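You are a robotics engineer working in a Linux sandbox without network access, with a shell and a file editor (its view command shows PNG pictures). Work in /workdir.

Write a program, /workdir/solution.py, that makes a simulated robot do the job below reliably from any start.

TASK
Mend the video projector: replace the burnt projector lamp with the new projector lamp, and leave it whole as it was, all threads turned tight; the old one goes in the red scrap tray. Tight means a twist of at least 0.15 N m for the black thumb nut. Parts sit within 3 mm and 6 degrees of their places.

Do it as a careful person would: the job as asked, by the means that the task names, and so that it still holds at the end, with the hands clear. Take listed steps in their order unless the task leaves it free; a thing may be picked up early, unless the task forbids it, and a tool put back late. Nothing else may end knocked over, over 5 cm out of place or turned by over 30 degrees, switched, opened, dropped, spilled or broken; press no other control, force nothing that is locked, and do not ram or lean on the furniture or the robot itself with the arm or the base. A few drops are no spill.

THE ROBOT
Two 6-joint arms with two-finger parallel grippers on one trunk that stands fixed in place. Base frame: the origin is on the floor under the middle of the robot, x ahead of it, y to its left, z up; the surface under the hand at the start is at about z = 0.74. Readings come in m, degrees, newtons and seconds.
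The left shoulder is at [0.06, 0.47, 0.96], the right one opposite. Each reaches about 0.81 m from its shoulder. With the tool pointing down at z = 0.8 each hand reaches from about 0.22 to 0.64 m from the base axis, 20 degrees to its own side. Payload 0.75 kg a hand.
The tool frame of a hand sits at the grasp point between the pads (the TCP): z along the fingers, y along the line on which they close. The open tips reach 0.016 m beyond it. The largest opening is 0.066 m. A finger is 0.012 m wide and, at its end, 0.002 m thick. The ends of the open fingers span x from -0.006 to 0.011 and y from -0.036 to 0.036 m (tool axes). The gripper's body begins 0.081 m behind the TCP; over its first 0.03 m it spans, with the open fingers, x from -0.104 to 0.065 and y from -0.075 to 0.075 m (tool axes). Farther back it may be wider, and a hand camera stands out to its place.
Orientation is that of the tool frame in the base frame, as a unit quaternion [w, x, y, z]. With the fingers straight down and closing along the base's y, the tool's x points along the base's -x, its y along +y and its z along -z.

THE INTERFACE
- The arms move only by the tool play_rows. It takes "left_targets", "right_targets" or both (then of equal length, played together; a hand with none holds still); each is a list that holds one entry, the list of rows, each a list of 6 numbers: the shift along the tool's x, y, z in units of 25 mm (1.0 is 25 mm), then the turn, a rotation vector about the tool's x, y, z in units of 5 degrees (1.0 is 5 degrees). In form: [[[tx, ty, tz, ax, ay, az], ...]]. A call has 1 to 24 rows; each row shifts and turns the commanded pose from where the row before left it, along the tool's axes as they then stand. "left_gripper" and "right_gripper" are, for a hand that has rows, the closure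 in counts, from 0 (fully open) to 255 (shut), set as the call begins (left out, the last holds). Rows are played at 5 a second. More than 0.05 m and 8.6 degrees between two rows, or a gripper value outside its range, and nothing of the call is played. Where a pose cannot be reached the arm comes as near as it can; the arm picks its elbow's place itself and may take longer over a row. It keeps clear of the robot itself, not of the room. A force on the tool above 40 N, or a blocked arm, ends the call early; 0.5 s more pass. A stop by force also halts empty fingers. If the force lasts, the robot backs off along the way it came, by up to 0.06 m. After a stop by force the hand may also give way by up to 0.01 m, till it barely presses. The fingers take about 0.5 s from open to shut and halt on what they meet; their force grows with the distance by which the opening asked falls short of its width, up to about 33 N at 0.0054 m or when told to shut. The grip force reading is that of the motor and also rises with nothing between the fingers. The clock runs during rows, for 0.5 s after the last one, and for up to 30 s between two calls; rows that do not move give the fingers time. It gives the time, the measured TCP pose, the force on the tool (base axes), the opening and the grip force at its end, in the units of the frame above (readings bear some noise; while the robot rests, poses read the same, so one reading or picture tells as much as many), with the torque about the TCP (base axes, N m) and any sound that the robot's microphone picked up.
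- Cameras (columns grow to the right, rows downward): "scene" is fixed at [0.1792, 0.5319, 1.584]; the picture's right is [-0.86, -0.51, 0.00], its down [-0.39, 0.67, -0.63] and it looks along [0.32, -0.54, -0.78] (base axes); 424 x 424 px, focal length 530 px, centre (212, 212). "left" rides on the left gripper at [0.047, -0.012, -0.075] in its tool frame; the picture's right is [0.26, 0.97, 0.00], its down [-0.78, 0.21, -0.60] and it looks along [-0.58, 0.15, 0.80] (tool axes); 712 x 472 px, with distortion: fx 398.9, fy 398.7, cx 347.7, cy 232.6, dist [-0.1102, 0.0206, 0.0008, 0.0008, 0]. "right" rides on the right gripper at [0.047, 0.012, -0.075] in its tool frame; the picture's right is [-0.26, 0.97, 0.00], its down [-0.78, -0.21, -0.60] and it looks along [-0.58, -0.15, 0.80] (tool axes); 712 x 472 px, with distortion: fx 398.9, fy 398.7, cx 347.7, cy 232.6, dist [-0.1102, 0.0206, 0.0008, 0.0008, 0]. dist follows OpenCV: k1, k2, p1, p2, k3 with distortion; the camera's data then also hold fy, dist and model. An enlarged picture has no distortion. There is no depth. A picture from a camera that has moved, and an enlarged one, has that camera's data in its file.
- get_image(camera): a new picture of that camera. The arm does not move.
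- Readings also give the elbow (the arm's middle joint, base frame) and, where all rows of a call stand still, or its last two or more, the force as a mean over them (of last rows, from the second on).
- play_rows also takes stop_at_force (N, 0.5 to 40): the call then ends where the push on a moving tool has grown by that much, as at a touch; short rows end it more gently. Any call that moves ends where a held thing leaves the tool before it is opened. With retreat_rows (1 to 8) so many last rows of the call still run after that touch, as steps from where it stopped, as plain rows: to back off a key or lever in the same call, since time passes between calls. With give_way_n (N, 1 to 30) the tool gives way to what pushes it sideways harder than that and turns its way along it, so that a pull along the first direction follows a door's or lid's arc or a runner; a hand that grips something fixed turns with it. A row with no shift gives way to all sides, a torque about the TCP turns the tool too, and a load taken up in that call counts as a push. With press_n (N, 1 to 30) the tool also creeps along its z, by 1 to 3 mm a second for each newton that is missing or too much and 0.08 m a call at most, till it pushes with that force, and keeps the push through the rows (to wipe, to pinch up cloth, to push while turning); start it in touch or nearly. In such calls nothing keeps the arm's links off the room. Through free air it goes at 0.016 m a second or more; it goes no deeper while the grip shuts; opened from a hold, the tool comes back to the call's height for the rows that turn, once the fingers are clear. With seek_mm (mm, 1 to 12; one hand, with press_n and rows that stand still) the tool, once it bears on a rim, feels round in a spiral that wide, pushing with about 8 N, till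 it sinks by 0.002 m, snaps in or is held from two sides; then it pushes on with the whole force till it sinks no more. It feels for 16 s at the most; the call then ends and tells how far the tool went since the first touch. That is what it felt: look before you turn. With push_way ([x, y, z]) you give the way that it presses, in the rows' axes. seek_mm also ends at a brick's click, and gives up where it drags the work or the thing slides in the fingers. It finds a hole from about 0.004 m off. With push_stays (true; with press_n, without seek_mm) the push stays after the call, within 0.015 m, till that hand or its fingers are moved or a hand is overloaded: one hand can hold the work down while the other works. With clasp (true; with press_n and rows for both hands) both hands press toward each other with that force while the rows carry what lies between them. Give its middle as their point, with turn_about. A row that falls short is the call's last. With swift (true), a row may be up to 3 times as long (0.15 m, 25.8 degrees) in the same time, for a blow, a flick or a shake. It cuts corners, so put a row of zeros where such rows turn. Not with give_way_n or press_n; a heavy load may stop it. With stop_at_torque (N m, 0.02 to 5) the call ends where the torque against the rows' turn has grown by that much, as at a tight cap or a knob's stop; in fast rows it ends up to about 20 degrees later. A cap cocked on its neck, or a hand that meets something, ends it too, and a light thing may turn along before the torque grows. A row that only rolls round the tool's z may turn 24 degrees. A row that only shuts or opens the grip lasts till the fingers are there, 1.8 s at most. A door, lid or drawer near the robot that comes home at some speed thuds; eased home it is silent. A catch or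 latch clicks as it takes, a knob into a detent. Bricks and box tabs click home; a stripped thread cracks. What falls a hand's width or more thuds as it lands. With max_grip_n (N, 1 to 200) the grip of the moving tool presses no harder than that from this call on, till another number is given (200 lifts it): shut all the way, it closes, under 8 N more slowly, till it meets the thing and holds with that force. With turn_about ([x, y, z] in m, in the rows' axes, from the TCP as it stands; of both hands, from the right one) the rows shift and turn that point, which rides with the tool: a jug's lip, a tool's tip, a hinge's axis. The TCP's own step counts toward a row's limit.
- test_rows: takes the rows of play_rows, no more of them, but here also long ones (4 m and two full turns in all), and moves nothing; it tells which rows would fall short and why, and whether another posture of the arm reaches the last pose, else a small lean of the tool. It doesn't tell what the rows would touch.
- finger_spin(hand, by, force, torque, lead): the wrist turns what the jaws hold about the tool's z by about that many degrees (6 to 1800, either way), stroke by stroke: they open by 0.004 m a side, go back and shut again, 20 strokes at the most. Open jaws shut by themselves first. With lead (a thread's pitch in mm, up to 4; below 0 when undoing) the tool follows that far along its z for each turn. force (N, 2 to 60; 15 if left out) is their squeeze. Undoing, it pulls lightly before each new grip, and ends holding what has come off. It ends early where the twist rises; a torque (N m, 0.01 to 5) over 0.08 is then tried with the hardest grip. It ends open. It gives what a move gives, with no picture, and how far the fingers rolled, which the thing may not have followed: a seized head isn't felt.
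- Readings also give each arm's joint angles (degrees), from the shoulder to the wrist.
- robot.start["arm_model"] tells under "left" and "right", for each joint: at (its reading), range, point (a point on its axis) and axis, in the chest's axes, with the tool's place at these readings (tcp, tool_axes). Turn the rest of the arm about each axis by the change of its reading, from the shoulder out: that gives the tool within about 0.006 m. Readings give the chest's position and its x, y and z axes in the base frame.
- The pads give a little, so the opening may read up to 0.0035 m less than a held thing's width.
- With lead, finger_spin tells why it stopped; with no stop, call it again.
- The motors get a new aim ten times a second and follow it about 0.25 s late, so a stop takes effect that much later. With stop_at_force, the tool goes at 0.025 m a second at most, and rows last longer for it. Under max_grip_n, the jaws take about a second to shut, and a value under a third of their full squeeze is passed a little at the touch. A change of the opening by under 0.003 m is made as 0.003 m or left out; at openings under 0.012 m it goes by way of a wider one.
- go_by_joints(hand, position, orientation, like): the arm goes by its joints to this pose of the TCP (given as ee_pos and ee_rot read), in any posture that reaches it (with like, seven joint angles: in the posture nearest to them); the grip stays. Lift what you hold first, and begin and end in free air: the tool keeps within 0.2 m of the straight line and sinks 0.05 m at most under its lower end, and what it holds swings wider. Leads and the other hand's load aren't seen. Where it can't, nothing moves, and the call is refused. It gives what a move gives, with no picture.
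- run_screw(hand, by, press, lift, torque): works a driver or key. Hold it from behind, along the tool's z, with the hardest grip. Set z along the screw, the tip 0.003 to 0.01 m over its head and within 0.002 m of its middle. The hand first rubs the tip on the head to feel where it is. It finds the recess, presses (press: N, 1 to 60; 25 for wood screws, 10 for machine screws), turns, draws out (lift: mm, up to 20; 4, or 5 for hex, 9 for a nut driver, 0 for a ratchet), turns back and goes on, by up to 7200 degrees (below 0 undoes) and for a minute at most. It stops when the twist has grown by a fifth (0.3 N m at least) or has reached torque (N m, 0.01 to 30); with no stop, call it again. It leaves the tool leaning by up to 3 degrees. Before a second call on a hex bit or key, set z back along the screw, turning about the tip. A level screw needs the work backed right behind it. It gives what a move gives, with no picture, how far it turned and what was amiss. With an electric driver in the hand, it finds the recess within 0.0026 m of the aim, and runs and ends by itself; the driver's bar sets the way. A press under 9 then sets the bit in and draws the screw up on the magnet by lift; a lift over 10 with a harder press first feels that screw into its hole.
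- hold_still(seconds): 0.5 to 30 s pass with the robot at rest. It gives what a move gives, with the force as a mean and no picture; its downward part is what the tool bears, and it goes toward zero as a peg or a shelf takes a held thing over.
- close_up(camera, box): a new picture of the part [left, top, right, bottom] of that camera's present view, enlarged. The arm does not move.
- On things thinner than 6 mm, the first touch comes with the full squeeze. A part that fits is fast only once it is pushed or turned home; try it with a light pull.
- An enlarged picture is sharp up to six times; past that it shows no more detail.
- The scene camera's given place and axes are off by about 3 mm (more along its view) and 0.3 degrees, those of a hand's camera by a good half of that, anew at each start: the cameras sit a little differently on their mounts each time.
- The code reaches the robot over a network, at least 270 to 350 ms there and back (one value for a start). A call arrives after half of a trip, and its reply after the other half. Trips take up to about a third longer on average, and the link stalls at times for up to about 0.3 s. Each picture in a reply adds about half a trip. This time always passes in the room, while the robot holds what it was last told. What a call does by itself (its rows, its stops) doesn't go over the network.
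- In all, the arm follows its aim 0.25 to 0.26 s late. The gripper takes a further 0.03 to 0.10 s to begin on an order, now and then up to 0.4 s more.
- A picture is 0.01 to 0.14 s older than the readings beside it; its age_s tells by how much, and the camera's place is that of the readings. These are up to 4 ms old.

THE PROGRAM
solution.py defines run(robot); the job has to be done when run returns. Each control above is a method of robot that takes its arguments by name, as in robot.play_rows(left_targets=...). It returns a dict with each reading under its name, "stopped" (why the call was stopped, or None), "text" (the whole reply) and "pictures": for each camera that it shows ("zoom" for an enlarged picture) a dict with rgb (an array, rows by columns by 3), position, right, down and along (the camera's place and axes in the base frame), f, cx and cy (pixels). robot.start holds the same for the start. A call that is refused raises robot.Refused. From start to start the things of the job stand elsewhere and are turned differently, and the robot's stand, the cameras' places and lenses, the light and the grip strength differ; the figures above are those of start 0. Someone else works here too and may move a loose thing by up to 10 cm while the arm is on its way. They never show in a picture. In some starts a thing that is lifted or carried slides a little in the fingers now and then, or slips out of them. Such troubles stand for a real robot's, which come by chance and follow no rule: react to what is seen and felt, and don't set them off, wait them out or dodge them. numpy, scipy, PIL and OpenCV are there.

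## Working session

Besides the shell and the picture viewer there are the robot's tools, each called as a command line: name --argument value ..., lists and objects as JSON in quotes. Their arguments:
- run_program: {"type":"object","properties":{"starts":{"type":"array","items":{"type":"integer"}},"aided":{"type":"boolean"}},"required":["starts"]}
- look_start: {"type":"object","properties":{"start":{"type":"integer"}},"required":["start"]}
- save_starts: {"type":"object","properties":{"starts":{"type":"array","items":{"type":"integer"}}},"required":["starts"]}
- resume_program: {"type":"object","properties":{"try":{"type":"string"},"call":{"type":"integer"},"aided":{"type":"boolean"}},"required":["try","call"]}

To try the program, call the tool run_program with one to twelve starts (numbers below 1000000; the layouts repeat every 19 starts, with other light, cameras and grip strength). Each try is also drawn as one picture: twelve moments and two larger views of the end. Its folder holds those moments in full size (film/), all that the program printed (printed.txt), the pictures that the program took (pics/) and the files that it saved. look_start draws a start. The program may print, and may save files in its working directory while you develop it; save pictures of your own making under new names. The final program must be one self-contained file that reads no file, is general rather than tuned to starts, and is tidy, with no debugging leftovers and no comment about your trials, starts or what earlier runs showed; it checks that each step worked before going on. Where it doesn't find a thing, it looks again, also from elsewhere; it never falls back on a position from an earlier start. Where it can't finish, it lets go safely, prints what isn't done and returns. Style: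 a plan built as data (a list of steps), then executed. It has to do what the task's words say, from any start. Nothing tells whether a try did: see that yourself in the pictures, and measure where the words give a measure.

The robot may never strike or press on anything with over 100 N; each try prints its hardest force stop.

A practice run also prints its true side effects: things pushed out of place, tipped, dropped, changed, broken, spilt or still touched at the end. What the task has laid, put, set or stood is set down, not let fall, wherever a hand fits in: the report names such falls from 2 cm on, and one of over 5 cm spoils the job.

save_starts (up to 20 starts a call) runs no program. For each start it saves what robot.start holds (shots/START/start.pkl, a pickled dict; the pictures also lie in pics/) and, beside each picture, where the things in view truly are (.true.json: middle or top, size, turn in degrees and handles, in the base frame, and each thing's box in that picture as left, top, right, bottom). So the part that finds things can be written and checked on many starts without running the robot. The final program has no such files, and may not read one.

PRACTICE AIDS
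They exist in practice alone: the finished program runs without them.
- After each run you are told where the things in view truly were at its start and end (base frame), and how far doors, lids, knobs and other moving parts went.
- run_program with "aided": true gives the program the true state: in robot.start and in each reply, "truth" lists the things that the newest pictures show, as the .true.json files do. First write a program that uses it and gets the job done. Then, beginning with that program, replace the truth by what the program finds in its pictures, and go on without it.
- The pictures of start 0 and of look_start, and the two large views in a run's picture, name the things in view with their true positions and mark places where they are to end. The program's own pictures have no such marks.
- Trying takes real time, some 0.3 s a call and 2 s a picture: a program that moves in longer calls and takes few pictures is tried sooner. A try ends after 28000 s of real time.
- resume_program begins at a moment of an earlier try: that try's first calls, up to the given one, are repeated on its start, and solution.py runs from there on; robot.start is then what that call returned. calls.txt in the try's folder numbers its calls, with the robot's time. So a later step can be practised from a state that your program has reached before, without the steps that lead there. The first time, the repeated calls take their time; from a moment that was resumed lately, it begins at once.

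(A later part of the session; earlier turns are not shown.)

run_program --starts '[100,101,102,104,105,106,108,109,113,114,115,117]'

```text
start 100: the program ran to its end; ended at 1122 s after 611 calls; force stops 0; side effects: none; picture: runs/021_start100/film.png
truly, at the start (base frame, m): new projector lamp middle [0.438, 0.373, 0.786], turned -9.0 degrees; grey lamp cover middle [0.447, 0.065, 0.848], turned -90.0 degrees; black thumb nut middle [0.447, 0.121, 0.858], turned -90.0 degrees; black thumb nut middle [0.447, 0.009, 0.858], turned -90.0 degrees; red scrap tray top [0.497, -0.125, 0.756], turned 90.0 degrees; blue screen spray middle [0.272, -0.24, 0.795], turned -90.0 degrees; video projector middle [0.439, 0.12, 0.807], turned -90.0 degrees; red scrap tray middle [0.497, -0.125, 0.766], turned -90.0 degrees; yellow swab tube middle [0.268, -0.298, 0.78], turned -90.0 degrees; purple screen cloth middle [0.413, -0.3, 0.759], its own corners [[0.345, -0.21, 0.759], [0.418, -0.292, 0.741], [0.466, -0.346, 0.741], [0.441, -0.197, 0.74]], 24% lying open; green polish jar middle [0.272, 0.462, 0.769], turned -90.0 degrees; blue job board middle [0.507, 0.11, 0.746], turned -90.0 degrees; orange dust blower middle [0.582, -0.255, 0.792], turned -90.0 degrees; red screen brush middle [0.268, 0.522, 0.785], turned -90.0 degrees; projector leaflet middle [0.682, 0.11, 0.885], turned -90.0 degrees; screen care caddy middle [0.452, 0.535, 0.755], turned -90.0 degrees
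truly, at the end (base frame, m): grey lamp cover middle [0.439, 0.062, 0.848], turned -92.0 degrees; black thumb nut middle [0.263, 0.228, 0.759], turned -26.0 degrees; black thumb nut middle [0.436, 0.005, 0.858], turned -120.0 degrees; burnt projector lamp middle [0.495, -0.125, 0.79], turned -90.0 degrees; yellow swab tube middle [0.268, -0.298, 0.78], turned -90.0 degrees; blue screen spray middle [0.272, -0.24, 0.795], turned -90.0 degrees; purple screen cloth middle [0.413, -0.3, 0.759], its own corners [[0.345, -0.21, 0.759], [0.418, -0.292, 0.741], [0.466, -0.346, 0.741], [0.441, -0.197, 0.74]], 24% lying open; screen care caddy middle [0.452, 0.535, 0.755], turned -90.0 degrees; orange dust blower middle [0.582, -0.255, 0.792], turned -90.0 degrees; video projector middle [0.433, 0.117, 0.807], turned -92.0 degrees; red scrap tray middle [0.497, -0.125, 0.766], turned -90.0 degrees
Trouble: the left wrist was stopped in row 12 (left hand): the held thing left the tool; the commanded pose is now the measured one.
Trouble: the left wrist was stopped in row 10 (left hand): the held thing left the tool; the commanded pose is now the measured one.
Trouble: the left wrist was stopped in row 12 (left hand): the held thing left the tool; the commanded pose is now the measured one.
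Trouble: the left wrist was stopped in row 11 (left hand): the held thing left the tool; the commanded pose is now the measured one.
Not done 12 tighten ['right nut']

start 101: the program ran to its end; ended at 1287 s after 692 calls; force stops 0; side effects: none; picture: runs/021_start101/film.png
truly, at the start (base frame, m): new projector lamp middle [0.593, 0.176, 0.786], turned -108.0 degrees; grey lamp cover middle [0.497, -0.135, 0.848], turned -90.0 degrees; black thumb nut middle [0.497, -0.079, 0.858], turned -90.0 degrees; black thumb nut middle [0.497, -0.191, 0.858], turned -90.0 degrees; red scrap tray top [0.547, -0.325, 0.756], turned 90.0 degrees; video projector middle [0.489, -0.08, 0.807], turned -90.0 degrees; green polish jar middle [0.322, 0.262, 0.769], turned -90.0 degrees; red screen brush middle [0.318, 0.322, 0.785], turned -90.0 degrees; blue screen spray middle [0.322, -0.44, 0.795], turned -90.0 degrees; blue job board middle [0.557, -0.09, 0.746], turned -90.0 degrees; red scrap tray middle [0.547, -0.325, 0.766], turned -90.0 degrees; yellow swab tube middle [0.318, -0.498, 0.78], turned -90.0 degrees
truly, at the end (base frame, m): new projector lamp middle [0.495, -0.135, 0.812], turned -92.0 degrees; orange retaining bar middle [0.494, -0.136, 0.839], turned -91.0 degrees; grey lamp cover middle [0.493, -0.136, 0.848], turned -92.0 degrees; black thumb nut middle [0.496, -0.08, 0.858], turned -127.0 degrees; black thumb nut middle [0.493, -0.192, 0.858], turned -49.0 degrees; burnt projector lamp middle [0.548, -0.327, 0.79], turned -89.0 degrees; blue screen spray middle [0.322, -0.44, 0.795], turned -90.0 degrees; yellow swab tube middle [0.318, -0.498, 0.78], turned -90.0 degrees; red screen brush middle [0.318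, 0.322, 0.785], turned -90.0 degrees; purple screen cloth middle [0.463, -0.5, 0.759], its own corners [[0.395, -0.409, 0.759], [0.468, -0.491, 0.741], [0.516, -0.545, 0.741], [0.492, -0.397, 0.74]], 24% lying open; green polish jar middle [0.322, 0.262, 0.769], turned -90.0 degrees; grey replacement remote middle [0.387, 0.555, 0.749], turned 2.0 degrees; screen care caddy middle [0.502, 0.335, 0.755], turned -90.0 degrees; red scrap tray middle [0.547, -0.325, 0.766], turned -90.0 degrees; red tape gun middle [0.46, 0.661, 0.769], turned 0.0 degrees; orange dust blower middle [0.632, -0.455, 0.792], turned -90.0 degrees
The right nut is tight at 0.29 N m.
Trouble: the right wrist was stopped in row 12 (right hand): the held thing left the tool; the commanded pose is now the measured one.
Trouble: the right wrist was stopped in row 12 (right hand): the held thing left the tool; the commanded pose is now the measured one.
Trouble: the right wrist was stopped in row 11 (right hand): the held thing left the tool; the commanded pose is now the measured one.
Trouble: the right wrist was stopped in row 11 (right hand): the held thing left the tool; the commanded pose is now the measured one.
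Not done 14 tighten ['left nut']

start 102: the program ran to its end; ended at 1093 s after 564 calls; force stops 0; side effects: none; picture: runs/021_start102/film.png
truly, at the start (base frame, m): new projector lamp middle [0.439, 0.115, 0.786], turned -14.0 degrees; grey lamp cover middle [0.447, -0.135, 0.848], turned -90.0 degrees; black thumb nut middle [0.447, -0.079, 0.858], turned -90.0 degrees; black thumb nut middle [0.447, -0.191, 0.858], turned -90.0 degrees; red scrap tray top [0.497, -0.325, 0.756], turned 90.0 degrees; red scrap tray middle [0.497, -0.325, 0.766], turned -90.0 degrees; video projector middle [0.439, -0.08, 0.807], turned -90.0 degrees; blue screen spray middle [0.272, -0.44, 0.795], turned -90.0 degrees; purple screen cloth middle [0.413, -0.5, 0.759], its own corners [[0.345, -0.41, 0.759], [0.418, -0.492, 0.741], [0.466, -0.546, 0.741], [0.441, -0.397, 0.74]], 24% lying open; blue job board middle [0.507, -0.09, 0.746], turned -90.0 degrees; projector leaflet middle [0.682, -0.09, 0.885], turned -90.0 degrees; green polish jar middle [0.272, 0.262, 0.769], turned -90.0 degrees; red screen brush middle [0.268, 0.322, 0.785], turned -90.0 degrees
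truly, at the end (base frame, m): new projector lamp middle [0.451, -0.136, 0.812], turned -89.0 degrees; orange retaining bar middle [0.45, -0.136, 0.839], turned -89.0 degrees; grey lamp cover middle [0.452, -0.135, 0.848], turned -89.0 degrees; black thumb nut middle [0.269, -0.209, 0.759], turned -19.0 degrees; black thumb nut middle [0.452, -0.191, 0.858], turned -128.0 degrees; burnt projector lamp middle [0.501, -0.327, 0.79], turned -90.0 degrees; blue screen spray middle [0.272, -0.44, 0.795], turned -90.0 degrees; yellow swab tube middle [0.268, -0.498, 0.78], turned -90.0 degrees; purple screen cloth middle [0.413, -0.5, 0.759], its own corners [[0.345, -0.41, 0.759], [0.418, -0.492, 0.741], [0.466, -0.546, 0.741], [0.441, -0.397, 0.74]], 24% lying open; green polish jar middle [0.272, 0.262, 0.769], turned -90.0 degrees; screen care caddy middle [0.452, 0.335, 0.755], turned -90.0 degrees; red scrap tray middle [0.497, -0.325, 0.766], turned -90.0 degrees; orange dust blower middle [0.582, -0.455, 0.792], turned -90.0 degrees; video projector middle [0.442, -0.081, 0.807], turned -89.0 degrees
Trouble: the right wrist was stopped in row 12 (right hand): the held thing left the tool; the commanded pose is now the measured one.
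Trouble: the right wrist was stopped in row 12 (right hand): the held thing left the tool; the commanded pose is now the measured one.
Trouble: the right wrist was stopped in row 11 (right hand): the held thing left the tool; the commanded pose is now the measured one.
Trouble: the right wrist was stopped in row 11 (right hand): the held thing left the tool; the commanded pose is now the measured one.
Not done 12 tighten ['right nut']

start 104: the program ran to its end; ended at 1230 s after 659 calls; force stops 0; side effects: none; picture: runs/021_start104/film.png
truly, at the start (base frame, m): new projector lamp middle [0.435, 0.315, 0.786], turned -26.0 degrees; grey lamp cover middle [0.447, 0.015, 0.848], turned -90.0 degrees; black thumb nut middle [0.447, 0.071, 0.858], turned -90.0 degrees; black thumb nut middle [0.447, -0.041, 0.858], turned -90.0 degrees; red scrap tray top [0.497, -0.175, 0.756], turned 90.0 degrees; blue screen spray middle [0.272, -0.29, 0.795], turned -90.0 degrees; video projector middle [0.439, 0.07, 0.807], turned -90.0 degrees; red scrap tray middle [0.497, -0.175, 0.766], turned -90.0 degrees; yellow swab tube middle [0.268, -0.348, 0.78], turned -90.0 degrees; purple screen cloth middle [0.413, -0.35, 0.759], its own corners [[0.345, -0.259, 0.759], [0.418, -0.341, 0.741], [0.466, -0.395, 0.741], [0.441, -0.247, 0.74]], 24% lying open; blue job board middle [0.507, 0.06, 0.746], turned -90.0 degrees; orange dust blower middle [0.582, -0.305, 0.792], turned -90.0 degrees; projector leaflet middle [0.682, 0.06, 0.885], turned -90.0 degrees; screen care caddy middle [0.452, 0.485, 0.755], turned -90.0 degrees
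truly, at the end (base frame, m): orange retaining bar middle [0.465, 0.021, 0.839], turned -84.0 degrees; grey lamp cover middle [0.466, 0.021, 0.848], turned -84.0 degrees; black thumb nut middle [0.267, 0.195, 0.759], turned -31.0 degrees; black thumb nut middle [0.47, -0.034, 0.858], turned 116.0 degrees; burnt projector lamp middle [0.499, -0.173, 0.79], turned -90.0 degrees; red scrap tray top [0.497, -0.175, 0.756], turned 90.0 degrees; yellow swab tube middle [0.268, -0.348, 0.78], turned -90.0 degrees; blue screen spray middle [0.272, -0.29, 0.795], turned -90.0 degrees; purple screen cloth middle [0.413, -0.35, 0.759], its own corners [[0.345, -0.259, 0.759], [0.418, -0.341, 0.741], [0.466, -0.395, 0.741], [0.441, -0.247, 0.74]], 24% lying open; screen care caddy middle [0.452, 0.485, 0.755], turned -90.0 degrees; orange dust blower middle [0.582, -0.305, 0.792], turned -90.0 degrees; red scrap tray middle [0.497, -0.175, 0.766], turned -90.0 degrees; video projector middle [0.452, 0.076, 0.807], turned -85.0 degrees
Trouble: the left arm was stopped in row 8 (left hand): the held thing left the tool; the commanded pose is now the measured one.
Trouble: the right wrist was stopped in row 12 (right hand): the held thing left the tool; the commanded pose is now the measured one.
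Trouble: the right wrist was stopped in row 12 (right hand): the held thing left the tool; the commanded pose is now the measured one.
Trouble: the right wrist was stopped in row 12 (right hand): the held thing left the tool; the commanded pose is now the measured one.
Trouble: the right wrist was stopped in row 12 (right hand): the held thing left the tool; the commanded pose is now the measured one.
Not done 12 tighten ['right nut']

start 105: the program ran to its end; ended at 1193 s after 617 calls; force stops 0; side effects: none; picture: runs/021_start105/film.png
truly, at the start (base frame, m): new projector lamp middle [0.442, 0.266, 0.786], turned 80.0 degrees; grey lamp cover middle [0.447, -0.035, 0.848], turned -90.0 degrees; black thumb nut middle [0.447, 0.021, 0.858], turned -90.0 degrees; black thumb nut middle [0.447, -0.091, 0.858], turned -90.0 degrees; red scrap tray top [0.497, -0.225, 0.756], turned 90.0 degrees; video projector middle [0.439, 0.02, 0.807], turned -90.0 degrees; blue screen spray middle [0.272, -0.34, 0.795], turned -90.0 degrees; red scrap tray middle [0.497, -0.225, 0.766], turned -90.0 degrees; blue job board middle [0.507, 0.01, 0.746], turned -90.0 degrees; yellow swab tube middle [0.268, -0.398, 0.78], turned -90.0 degrees; green polish jar middle [0.272, 0.362, 0.769], turned -90.0 degrees; purple screen cloth middle [0.413, -0.4, 0.759], its own corners [[0.345, -0.31, 0.759], [0.418, -0.392, 0.741], [0.466, -0.446, 0.741], [0.441, -0.297, 0.74]], 24% lying open; red screen brush middle [0.268, 0.422, 0.785], turned -90.0 degrees; orange dust blower middle [0.582, -0.355, 0.792], turned -90.0 degrees; projector leaflet middle [0.682, 0.01, 0.885], turned -90.0 degrees; screen care caddy middle [0.452, 0.435, 0.755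], turned -90.0 degrees
truly, at the end (base frame, m): new projector lamp middle [0.439, -0.042, 0.812], turned -94.0 degrees; grey lamp cover middle [0.439, -0.044, 0.848], turned -93.0 degrees; black thumb nut middle [0.268, 0.143, 0.759], turned -106.0 degrees; black thumb nut middle [0.435, -0.099, 0.858], turned -35.0 degrees; burnt projector lamp middle [0.498, -0.223, 0.79], turned -90.0 degrees; yellow swab tube middle [0.268, -0.398, 0.78], turned -90.0 degrees; red screen brush middle [0.268, 0.422, 0.785], turned -90.0 degrees; blue screen spray middle [0.272, -0.34, 0.795], turned -90.0 degrees; green polish jar middle [0.272, 0.362, 0.769], turned -90.0 degrees; purple screen cloth middle [0.413, -0.4, 0.759], its own corners [[0.345, -0.31, 0.759], [0.418, -0.392, 0.741], [0.466, -0.446, 0.741], [0.441, -0.297, 0.74]], 24% lying open; screen care caddy middle [0.452, 0.435, 0.755], turned -90.0 degrees; orange dust blower middle [0.582, -0.355, 0.792], turned -90.0 degrees; red scrap tray middle [0.497, -0.225, 0.766], turned -90.0 degrees; grey replacement remote middle [0.337, 0.655, 0.749], turned 2.0 degrees; caddy leaflet middle [0.697, 0.54, 0.873], turned -90.0 degrees; red tape gun middle [0.411, 0.76, 0.769], turned 0.0 degrees
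Trouble: the right wrist was stopped in row 11 (right hand): the held thing left the tool; the commanded pose is now the measured one.
Trouble: the right wrist was stopped in row 11 (right hand): the held thing left the tool; the commanded pose is now the measured one.
Trouble: the right wrist was stopped in row 9 (right hand): the held thing left the tool; the commanded pose is now the measured one.
Trouble: the right wrist was stopped in row 11 (right hand): the held thing left the tool; the commanded pose is now the measured one.
Not done 12 tighten ['right nut']

start 106: the program ran to its end; ended at 1288 s after 709 calls; force stops 0; side effects: none; picture: runs/021_start106/film.png
truly, at the start (base frame, m): new projector lamp middle [0.56, 0.323, 0.786], turned 7.0 degrees; grey lamp cover middle [0.447, 0.015, 0.848], turned -90.0 degrees; black thumb nut middle [0.447, 0.071, 0.858], turned -90.0 degrees; black thumb nut middle [0.447, -0.041, 0.858], turned -90.0 degrees; red scrap tray top [0.497, -0.175, 0.756], turned 90.0 degrees; video projector middle [0.439, 0.07, 0.807], turned -90.0 degrees; blue screen spray middle [0.272, -0.29, 0.795], turned -90.0 degrees; blue job board middle [0.507, 0.06, 0.746], turned -90.0 degrees; yellow swab tube middle [0.268, -0.348, 0.78], turned -90.0 degrees; green polish jar middle [0.272, 0.412, 0.769], turned -90.0 degrees; red scrap tray middle [0.497, -0.175, 0.766], turned -90.0 degrees; projector leaflet middle [0.682, 0.06, 0.885], turned -90.0 degrees; purple screen cloth middle [0.413, -0.35, 0.759], its own corners [[0.345, -0.26, 0.759], [0.418, -0.342, 0.741], [0.466, -0.396, 0.741], [0.441, -0.247, 0.74]], 24% lying open; red screen brush middle [0.268, 0.472, 0.785], turned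 -90.0 degrees
truly, at the end (base frame, m): grey lamp cover middle [0.444, 0.013, 0.848], turned -90.0 degrees; black thumb nut middle [0.445, 0.07, 0.858], turned -66.0 degrees; black thumb nut middle [0.443, -0.042, 0.858], turned -119.0 degrees; burnt projector lamp middle [0.5, -0.173, 0.79], turned -89.0 degrees; red screen brush middle [0.268, 0.472, 0.785], turned -90.0 degrees; yellow swab tube middle [0.268, -0.348, 0.78], turned -90.0 degrees; green polish jar middle [0.272, 0.412, 0.769], turned -90.0 degrees; blue screen spray middle [0.272, -0.29, 0.795], turned -90.0 degrees; purple screen cloth middle [0.413, -0.35, 0.759], its own corners [[0.345, -0.26, 0.759], [0.418, -0.342, 0.741], [0.466, -0.396, 0.741], [0.441, -0.247, 0.74]], 24% lying open; screen care caddy middle [0.452, 0.485, 0.755], turned -90.0 degrees; orange dust blower middle [0.582, -0.305, 0.792], turned -90.0 degrees; red scrap tray middle [0.497, -0.175, 0.766], turned -90.0 degrees; grey replacement remote middle [0.337, 0.705, 0.749], turned 2.0 degrees; video projector middle [0.437, 0.069, 0.807], turned -91.0 degrees
The right nut is tight at 0.20 N m.
The left nut is tight at 0.21 N m.

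start 108: the program ran to its end; ended at 1296 s after 688 calls; force stops 0; side effects: none; picture: runs/021_start108/film.png
truly, at the start (base frame, m): new projector lamp middle [0.465, 0.137, 0.786], turned -155.0 degrees; grey lamp cover middle [0.447, -0.135, 0.848], turned -90.0 degrees; black thumb nut middle [0.447, -0.079, 0.858], turned -90.0 degrees; black thumb nut middle [0.447, -0.191, 0.858], turned -90.0 degrees; red scrap tray top [0.497, -0.325, 0.756], turned 90.0 degrees; video projector middle [0.439, -0.08, 0.807], turned -90.0 degrees; blue job board middle [0.507, -0.09, 0.746], turned -90.0 degrees; green polish jar middle [0.272, 0.262, 0.769], turned -90.0 degrees; blue screen spray middle [0.272, -0.44, 0.795], turned -90.0 degrees; red screen brush middle [0.268, 0.322, 0.785], turned -90.0 degrees; projector leaflet middle [0.682, -0.09, 0.885], turned -90.0 degrees; red scrap tray middle [0.497, -0.325, 0.766], turned -90.0 degrees; purple screen cloth middle [0.413, -0.5, 0.759], its own corners [[0.345, -0.41, 0.759], [0.418, -0.492, 0.741], [0.466, -0.546, 0.741], [0.441, -0.397, 0.74]], 24% lying open; screen care caddy middle [0.452, 0.335, 0.755], turned -90.0 degrees; orange dust blower middle [0.582, -0.455, 0.792], turned -90.0 degrees
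truly, at the end (base frame, m): new projector lamp middle [0.44, -0.143, 0.812], turned -93.0 degrees; grey lamp cover middle [0.44, -0.144, 0.848], turned -92.0 degrees; black thumb nut middle [0.442, -0.087, 0.858], turned -83.0 degrees; black thumb nut middle [0.437, -0.199, 0.858], turned -46.0 degrees; burnt projector lamp middle [0.5, -0.327, 0.79], turned -91.0 degrees; red scrap tray top [0.497, -0.325, 0.756], turned 90.0 degrees; blue screen spray middle [0.272, -0.44, 0.795], turned -90.0 degrees; yellow swab tube middle [0.268, -0.498, 0.78], turned -90.0 degrees; red screen brush middle [0.268, 0.322, 0.785], turned -90.0 degrees; purple screen cloth middle [0.413, -0.5, 0.759], its own corners [[0.345, -0.41, 0.759], [0.418, -0.492, 0.741], [0.466, -0.546, 0.741], [0.441, -0.397, 0.74]], 24% lying open; green polish jar middle [0.272, 0.262, 0.769], turned -90.0 degrees; grey replacement remote middle [0.337, 0.555, 0.749], turned 2.0 degrees; red scrap tray middle [0.497, -0.325, 0.766], turned -90.0 degrees; screen care caddy middle [0.452, 0.335, 0.755], turned -90.0 degrees; orange dust blower middle [0.582, -0.455, 0.792], turned -90.0 degrees; red tape gun middle [0.411, 0.66, 0.769], turned 0.0 degrees
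The right nut is tight at 0.19 N m.
Trouble: the right wrist was stopped in row 12 (right hand): the held thing left the tool; the commanded pose is now the measured one.
Trouble: the right wrist was stopped in row 12 (right hand): the held thing left the tool; the commanded pose is now the measured one.
Trouble: the right wrist was stopped in row 12 (right hand): the held thing left the tool; the commanded pose is now the measured one.
Trouble: the right wrist was stopped in row 11 (right hand): the held thing left the tool; the commanded pose is now the measured one.
Not done 14 tighten ['left nut']

start 109: the program ran to its end; ended at 1290 s after 705 calls; force stops 0; side effects: none; picture: runs/021_start109/film.png
truly, at the start (base frame, m): new projector lamp middle [0.416, 0.234, 0.786], turned 123.0 degrees; grey lamp cover middle [0.447, -0.035, 0.848], turned -90.0 degrees; black thumb nut middle [0.447, 0.021, 0.858], turned -90.0 degrees; black thumb nut middle [0.447, -0.091, 0.858], turned -90.0 degrees; red scrap tray top [0.497, -0.225, 0.756], turned 90.0 degrees; video projector middle [0.439, 0.02, 0.807], turned -90.0 degrees; green polish jar middle [0.272, 0.362, 0.769], turned -90.0 degrees; blue screen spray middle [0.272, -0.34, 0.795], turned -90.0 degrees; blue job board middle [0.507, 0.01, 0.746], turned -90.0 degrees; red screen brush middle [0.268, 0.422, 0.785], turned -90.0 degrees; red scrap tray middle [0.497, -0.225, 0.766], turned -90.0 degrees; yellow swab tube middle [0.268, -0.398, 0.78], turned -90.0 degrees; purple screen cloth middle [0.413, -0.4, 0.759], its own corners [[0.345, -0.31, 0.759], [0.418, -0.392, 0.741], [0.466, -0.446, 0.741], [0.441, -0.297, 0.74]], 24% lying open; projector leaflet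 middle [0.682, 0.01, 0.885], turned -90.0 degrees; screen care caddy middle [0.452, 0.435, 0.755], turned -90.0 degrees
truly, at the end (base frame, m): grey lamp cover middle [0.446, -0.036, 0.848], turned -90.0 degrees; black thumb nut middle [0.445, 0.021, 0.858], turned -156.0 degrees; black thumb nut middle [0.444, -0.091, 0.858], turned -56.0 degrees; burnt projector lamp middle [0.498, -0.228, 0.79], turned -91.0 degrees; red scrap tray top [0.497, -0.225, 0.756], turned 90.0 degrees; red screen brush middle [0.268, 0.422, 0.785], turned -90.0 degrees; blue screen spray middle [0.272, -0.34, 0.795], turned -90.0 degrees; green polish jar middle [0.272, 0.362, 0.769], turned -90.0 degrees; purple screen cloth middle [0.413, -0.4, 0.759], its own corners [[0.345, -0.31, 0.759], [0.418, -0.392, 0.741], [0.466, -0.446, 0.741], [0.441, -0.297, 0.74]], 24% lying open; screen care caddy middle [0.452, 0.435, 0.755], turned -90.0 degrees; grey replacement remote middle [0.337, 0.655, 0.749], turned 2.0 degrees; orange dust blower middle [0.582, -0.355, 0.792], turned -90.0 degrees; red scrap tray middle [0.497, -0.225, 0.766], turned -90.0 degrees; caddy leaflet middle [0.697, 0.54, 0.873], turned -90.0 degrees; red tape gun middle [0.411, 0.76, 0.769], turned 0.0 degrees
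Trouble: the right arm was stopped in row 5 (right hand): the held thing left the tool; the commanded pose is now the measured one.
Trouble: the bar isn't where it was.
The right nut is tight at 0.22 N m.
The left nut is tight at 0.26 N m.

start 113: the program ran to its end; ended at 1308 s after 694 calls; force stops 0; side effects: none; picture: runs/021_start113/film.png
truly, at the start (base frame, m): new projector lamp middle [0.508, 0.206, 0.786], turned 22.0 degrees; grey lamp cover middle [0.497, -0.085, 0.848], turned -90.0 degrees; black thumb nut middle [0.497, -0.029, 0.858], turned -90.0 degrees; black thumb nut middle [0.497, -0.141, 0.858], turned -90.0 degrees; red scrap tray top [0.547, -0.275, 0.756], turned 90.0 degrees; video projector middle [0.489, -0.03, 0.807], turned -90.0 degrees; blue screen spray middle [0.322, -0.39, 0.795], turned -90.0 degrees; green polish jar middle [0.322, 0.312, 0.769], turned -90.0 degrees; yellow swab tube middle [0.318, -0.448, 0.78], turned -90.0 degrees; red scrap tray middle [0.547, -0.275, 0.766], turned -90.0 degrees; purple screen cloth middle [0.463, -0.45, 0.759], its own corners [[0.395, -0.36, 0.759], [0.468, -0.442, 0.741], [0.516, -0.496, 0.741], [0.491, -0.347, 0.74]], 24% lying open; red screen brush middle [0.318, 0.372, 0.785], turned -90.0 degrees; blue job board middle [0.557, -0.04, 0.746], turned -90.0 degrees; orange dust blower middle [0.632, -0.405, 0.792], turned -90.0 degrees; screen care caddy middle [0.502, 0.385, 0.755], turned -90.0 degrees; projector leaflet middle [0.732, -0.04, 0.885], turned -90.0 degrees
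truly, at the end (base frame, m): new projector lamp middle [0.495, -0.085, 0.812], turned -91.0 degrees; orange retaining bar middle [0.495, -0.086, 0.839], turned -91.0 degrees; grey lamp cover middle [0.495, -0.085, 0.848], turned -91.0 degrees; black thumb nut middle [0.496, -0.03, 0.858], turned 125.0 degrees; black thumb nut middle [0.494, -0.142, 0.858], turned -59.0 degrees; burnt projector lamp middle [0.548, -0.277, 0.79], turned -90.0 degrees; blue screen spray middle [0.322, -0.39, 0.795], turned -90.0 degrees; yellow swab tube middle [0.318, -0.448, 0.78], turned -90.0 degrees; purple screen cloth middle [0.463, -0.45, 0.759], its own corners [[0.395, -0.36, 0.759], [0.468, -0.442, 0.741], [0.516, -0.496, 0.741], [0.491, -0.347, 0.74]], 24% lying open; screen care caddy middle [0.502, 0.385, 0.755], turned -90.0 degrees; red scrap tray middle [0.547, -0.275, 0.766], turned -90.0 degrees; orange dust blower middle [0.632, -0.405, 0.792], turned -90.0 degrees
Trouble: the right wrist was stopped in row 10 (right hand): the held thing left the tool; the commanded pose is now the measured one.
The right nut is tight at 0.19 N m.
Trouble: the right wrist was stopped in row 12 (right hand): the held thing left the tool; the commanded pose is now the measured one.
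The left nut is tight at 0.28 N m.

start 114: the program ran to its end; ended at 1307 s after 692 calls; force stops 0; side effects: none; picture: runs/021_start114/film.png
truly, at the start (base frame, m): new projector lamp middle [0.446, 0.273, 0.786], turned 65.0 degrees; grey lamp cover middle [0.447, -0.035, 0.848], turned -90.0 degrees; black thumb nut middle [0.447, 0.021, 0.858], turned -90.0 degrees; black thumb nut middle [0.447, -0.091, 0.858], turned -90.0 degrees; red scrap tray top [0.497, -0.225, 0.756], turned 90.0 degrees; video projector middle [0.439, 0.02, 0.807], turned -90.0 degrees; blue screen spray middle [0.272, -0.34, 0.795], turned -90.0 degrees; red scrap tray middle [0.497, -0.225, 0.766], turned -90.0 degrees; yellow swab tube middle [0.268, -0.398, 0.78], turned -90.0 degrees; purple screen cloth middle [0.413, -0.4, 0.759], its own corners [[0.345, -0.31, 0.759], [0.418, -0.392, 0.741], [0.466, -0.446, 0.741], [0.441, -0.297, 0.74]], 24% lying open; blue job board middle [0.507, 0.01, 0.746], turned -90.0 degrees; green polish jar middle [0.272, 0.362, 0.769], turned -90.0 degrees; orange dust blower middle [0.582, -0.355, 0.792], turned -90.0 degrees; red screen brush middle [0.268, 0.422, 0.785], turned -90.0 degrees; projector leaflet middle [0.682, 0.01, 0.885], turned -90.0 degrees; screen care caddy middle [0.452, 0.435, 0.755], turned -90.0 degrees
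truly, at the end (base frame, m): grey lamp cover middle [0.449, -0.037, 0.848], turned -90.0 degrees; black thumb nut middle [0.448, 0.018, 0.858], turned -126.0 degrees; black thumb nut middle [0.448, -0.094, 0.858], turned -53.0 degrees; burnt projector lamp middle [0.488, -0.227, 0.79], turned -91.0 degrees; red screen brush middle [0.268, 0.422, 0.785], turned -90.0 degrees; blue screen spray middle [0.272, -0.34, 0.795], turned -90.0 degrees; green polish jar middle [0.272, 0.362, 0.769], turned -90.0 degrees; purple screen cloth middle [0.413, -0.4, 0.759], its own corners [[0.345, -0.31, 0.759], [0.418, -0.392, 0.741], [0.466, -0.446, 0.741], [0.441, -0.297, 0.74]], 24% lying open; screen care caddy middle [0.452, 0.435, 0.755], turned -90.0 degrees; orange dust blower middle [0.582, -0.355, 0.792], turned -90.0 degrees; grey replacement remote middle [0.337, 0.655, 0.749], turned 2.0 degrees; red scrap tray middle [0.497, -0.225, 0.766], turned -90.0 degrees; caddy leaflet middle [0.697, 0.54, 0.873], turned -90.0 degrees; red tape gun middle [0.411, 0.76, 0.769], turned 0.0 degrees
The right nut is tight at 0.25 N m.
Trouble: the left wrist was stopped in row 11 (left hand): the held thing left the tool; the commanded pose is now the measured one.
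Trouble: the left wrist was stopped in row 12 (left hand): the held thing left the tool; the commanded pose is now the measured one.
Trouble: the left wrist was stopped in row 10 (left hand): the held thing left the tool; the commanded pose is now the measured one.
Trouble: the left wrist was stopped in row 12 (left hand): the held thing left the tool; the commanded pose is now the measured one.
Not done 14 tighten ['left nut']

start 115: the program ran to its end; ended at 1335 s after 711 calls; force stops 0; side effects: none; picture: runs/021_start115/film.png
truly, at the start (base frame, m): new projector lamp middle [0.466, 0.241, 0.786], turned -51.0 degrees; grey lamp cover middle [0.447, -0.035, 0.848], turned -90.0 degrees; black thumb nut middle [0.447, 0.021, 0.858], turned -90.0 degrees; black thumb nut middle [0.447, -0.091, 0.858], turned -90.0 degrees; red scrap tray top [0.497, -0.225, 0.756], turned 90.0 degrees; video projector middle [0.439, 0.02, 0.807], turned -90.0 degrees; blue screen spray middle [0.272, -0.34, 0.795], turned -90.0 degrees; green polish jar middle [0.272, 0.362, 0.769], turned -90.0 degrees; blue job board middle [0.507, 0.01, 0.746], turned -90.0 degrees; red scrap tray middle [0.497, -0.225, 0.766], turned -90.0 degrees; yellow swab tube middle [0.268, -0.398, 0.78], turned -90.0 degrees; red screen brush middle [0.268, 0.422, 0.785], turned -90.0 degrees; purple screen cloth middle [0.413, -0.4, 0.759], its own corners [[0.345, -0.31, 0.759], [0.418, -0.392, 0.741], [0.466, -0.446, 0.741], [0.441, -0.297, 0.74]], 24% lying open; projector leaflet middle [0.682, 0.01, 0.885], turned -90.0 degrees; screen care caddy middle [0.452, 0.435, 0.755], turned -90.0 degrees; orange dust blower middle [0.582, -0.355, 0.792], turned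 -90.0 degrees
truly, at the end (base frame, m): grey lamp cover middle [0.439, -0.025, 0.848], turned -89.0 degrees; black thumb nut middle [0.438, 0.03, 0.858], turned 169.0 degrees; black thumb nut middle [0.44, -0.082, 0.858], turned -50.0 degrees; burnt projector lamp middle [0.496, -0.224, 0.79], turned -89.0 degrees; red screen brush middle [0.268, 0.422, 0.785], turned -90.0 degrees; yellow swab tube middle [0.268, -0.398, 0.78], turned -90.0 degrees; blue screen spray middle [0.272, -0.34, 0.795], turned -90.0 degrees; green polish jar middle [0.272, 0.362, 0.769], turned -90.0 degrees; purple screen cloth middle [0.413, -0.4, 0.759], its own corners [[0.345, -0.31, 0.759], [0.418, -0.392, 0.741], [0.466, -0.446, 0.741], [0.441, -0.297, 0.74]], 24% lying open; screen care caddy middle [0.452, 0.435, 0.755], turned -90.0 degrees; grey replacement remote middle [0.337, 0.655, 0.749], turned 2.0 degrees; orange dust blower middle [0.582, -0.355, 0.792], turned -90.0 degrees; red scrap tray middle [0.497, -0.225, 0.766], turned -90.0 degrees; caddy leaflet middle [0.697, 0.54, 0.873], turned -90.0 degrees; red tape gun middle [0.411, 0.76, 0.769], turned 0.0 degrees
Trouble: the right arm was stopped in row 7 (right hand): the held thing left the tool; the commanded pose is now the measured one.
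Trouble: the right arm was stopped in row 6 (right hand): the held thing left the tool; the commanded pose is now the measured one.
The right nut is tight at 0.22 N m.
Trouble: the left wrist was stopped in row 12 (left hand): the held thing left the tool; the commanded pose is now the measured one.
Trouble: the left wrist was stopped in row 12 (left hand): the held thing left the tool; the commanded pose is now the measured one.
Trouble: the left wrist was stopped in row 12 (left hand): the held thing left the tool; the commanded pose is now the measured one.
Trouble: the left wrist was stopped in row 11 (left hand): the held thing left the tool; the commanded pose is now the measured one.
Not done 14 tighten ['left nut']

start 117: the program ran to its end; ended at 1096 s after 585 calls; force stops 0; side effects: none; picture: runs/021_start117/film.png
truly, at the start (base frame, m): new projector lamp middle [0.457, 0.156, 0.786], turned -14.0 degrees; grey lamp cover middle [0.447, -0.135, 0.848], turned -90.0 degrees; black thumb nut middle [0.447, -0.079, 0.858], turned -90.0 degrees; black thumb nut middle [0.447, -0.191, 0.858], turned -90.0 degrees; red scrap tray top [0.497, -0.325, 0.756], turned 90.0 degrees; video projector middle [0.439, -0.08, 0.807], turned -90.0 degrees; red scrap tray middle [0.497, -0.325, 0.766], turned -90.0 degrees; green polish jar middle [0.272, 0.262, 0.769], turned -90.0 degrees; purple screen cloth middle [0.413, -0.5, 0.759], its own corners [[0.345, -0.41, 0.759], [0.418, -0.492, 0.741], [0.466, -0.546, 0.741], [0.441, -0.397, 0.74]], 24% lying open; orange dust blower middle [0.582, -0.455, 0.792], turned -90.0 degrees; blue screen spray middle [0.272, -0.44, 0.795], turned -90.0 degrees; blue job board middle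 [0.507, -0.09, 0.746], turned -90.0 degrees; red screen brush middle [0.268, 0.322, 0.785], turned -90.0 degrees; projector leaflet middle [0.682, -0.09, 0.885], turned -90.0 degrees; screen care caddy middle [0.452, 0.335, 0.755], turned -90.0 degrees
truly, at the end (base frame, m): new projector lamp middle [0.431, -0.144, 0.812], turned -96.0 degrees; orange retaining bar middle [0.431, -0.145, 0.839], turned -96.0 degrees; grey lamp cover middle [0.43, -0.144, 0.848], turned -96.0 degrees; black thumb nut middle [0.266, -0.24, 0.759], turned -2.0 degrees; black thumb nut middle [0.425, -0.201, 0.858], turned -55.0 degrees; burnt projector lamp middle [0.498, -0.325, 0.79], turned -89.0 degrees; red scrap tray top [0.497, -0.325, 0.756], turned 90.0 degrees; blue screen spray middle [0.272, -0.44, 0.795], turned -90.0 degrees; yellow swab tube middle [0.268, -0.498, 0.78], turned -90.0 degrees; red screen brush middle [0.268, 0.322, 0.785], turned -90.0 degrees; purple screen cloth middle [0.413, -0.5, 0.759], its own corners [[0.345, -0.41, 0.759], [0.418, -0.492, 0.741], [0.466, -0.546, 0.741], [0.441, -0.397, 0.74]], 24% lying open; grey replacement remote middle [0.337, 0.555, 0.749], turned 2.0 degrees; green polish jar middle [0.272, 0.262, 0.769], turned -90.0 degrees; red scrap tray middle [0.497, -0.325, 0.766], turned -90.0 degrees; screen care caddy middle [0.452, 0.335, 0.755], turned -90.0 degrees; orange dust blower middle [0.582, -0.455, 0.792], turned -90.0 degrees
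Trouble: the right wrist was stopped in row 11 (right hand): the held thing left the tool; the commanded pose is now the measured one.
Trouble: the right wrist was stopped in row 12 (right hand): the held thing left the tool; the commanded pose is now the measured one.
Trouble: the right wrist was stopped in row 12 (right hand): the held thing left the tool; the commanded pose is now the measured one.
Trouble: the right wrist was stopped in row 11 (right hand): the held thing left the tool; the commanded pose is now the measured one.
Not done 12 tighten ['right nut']
```

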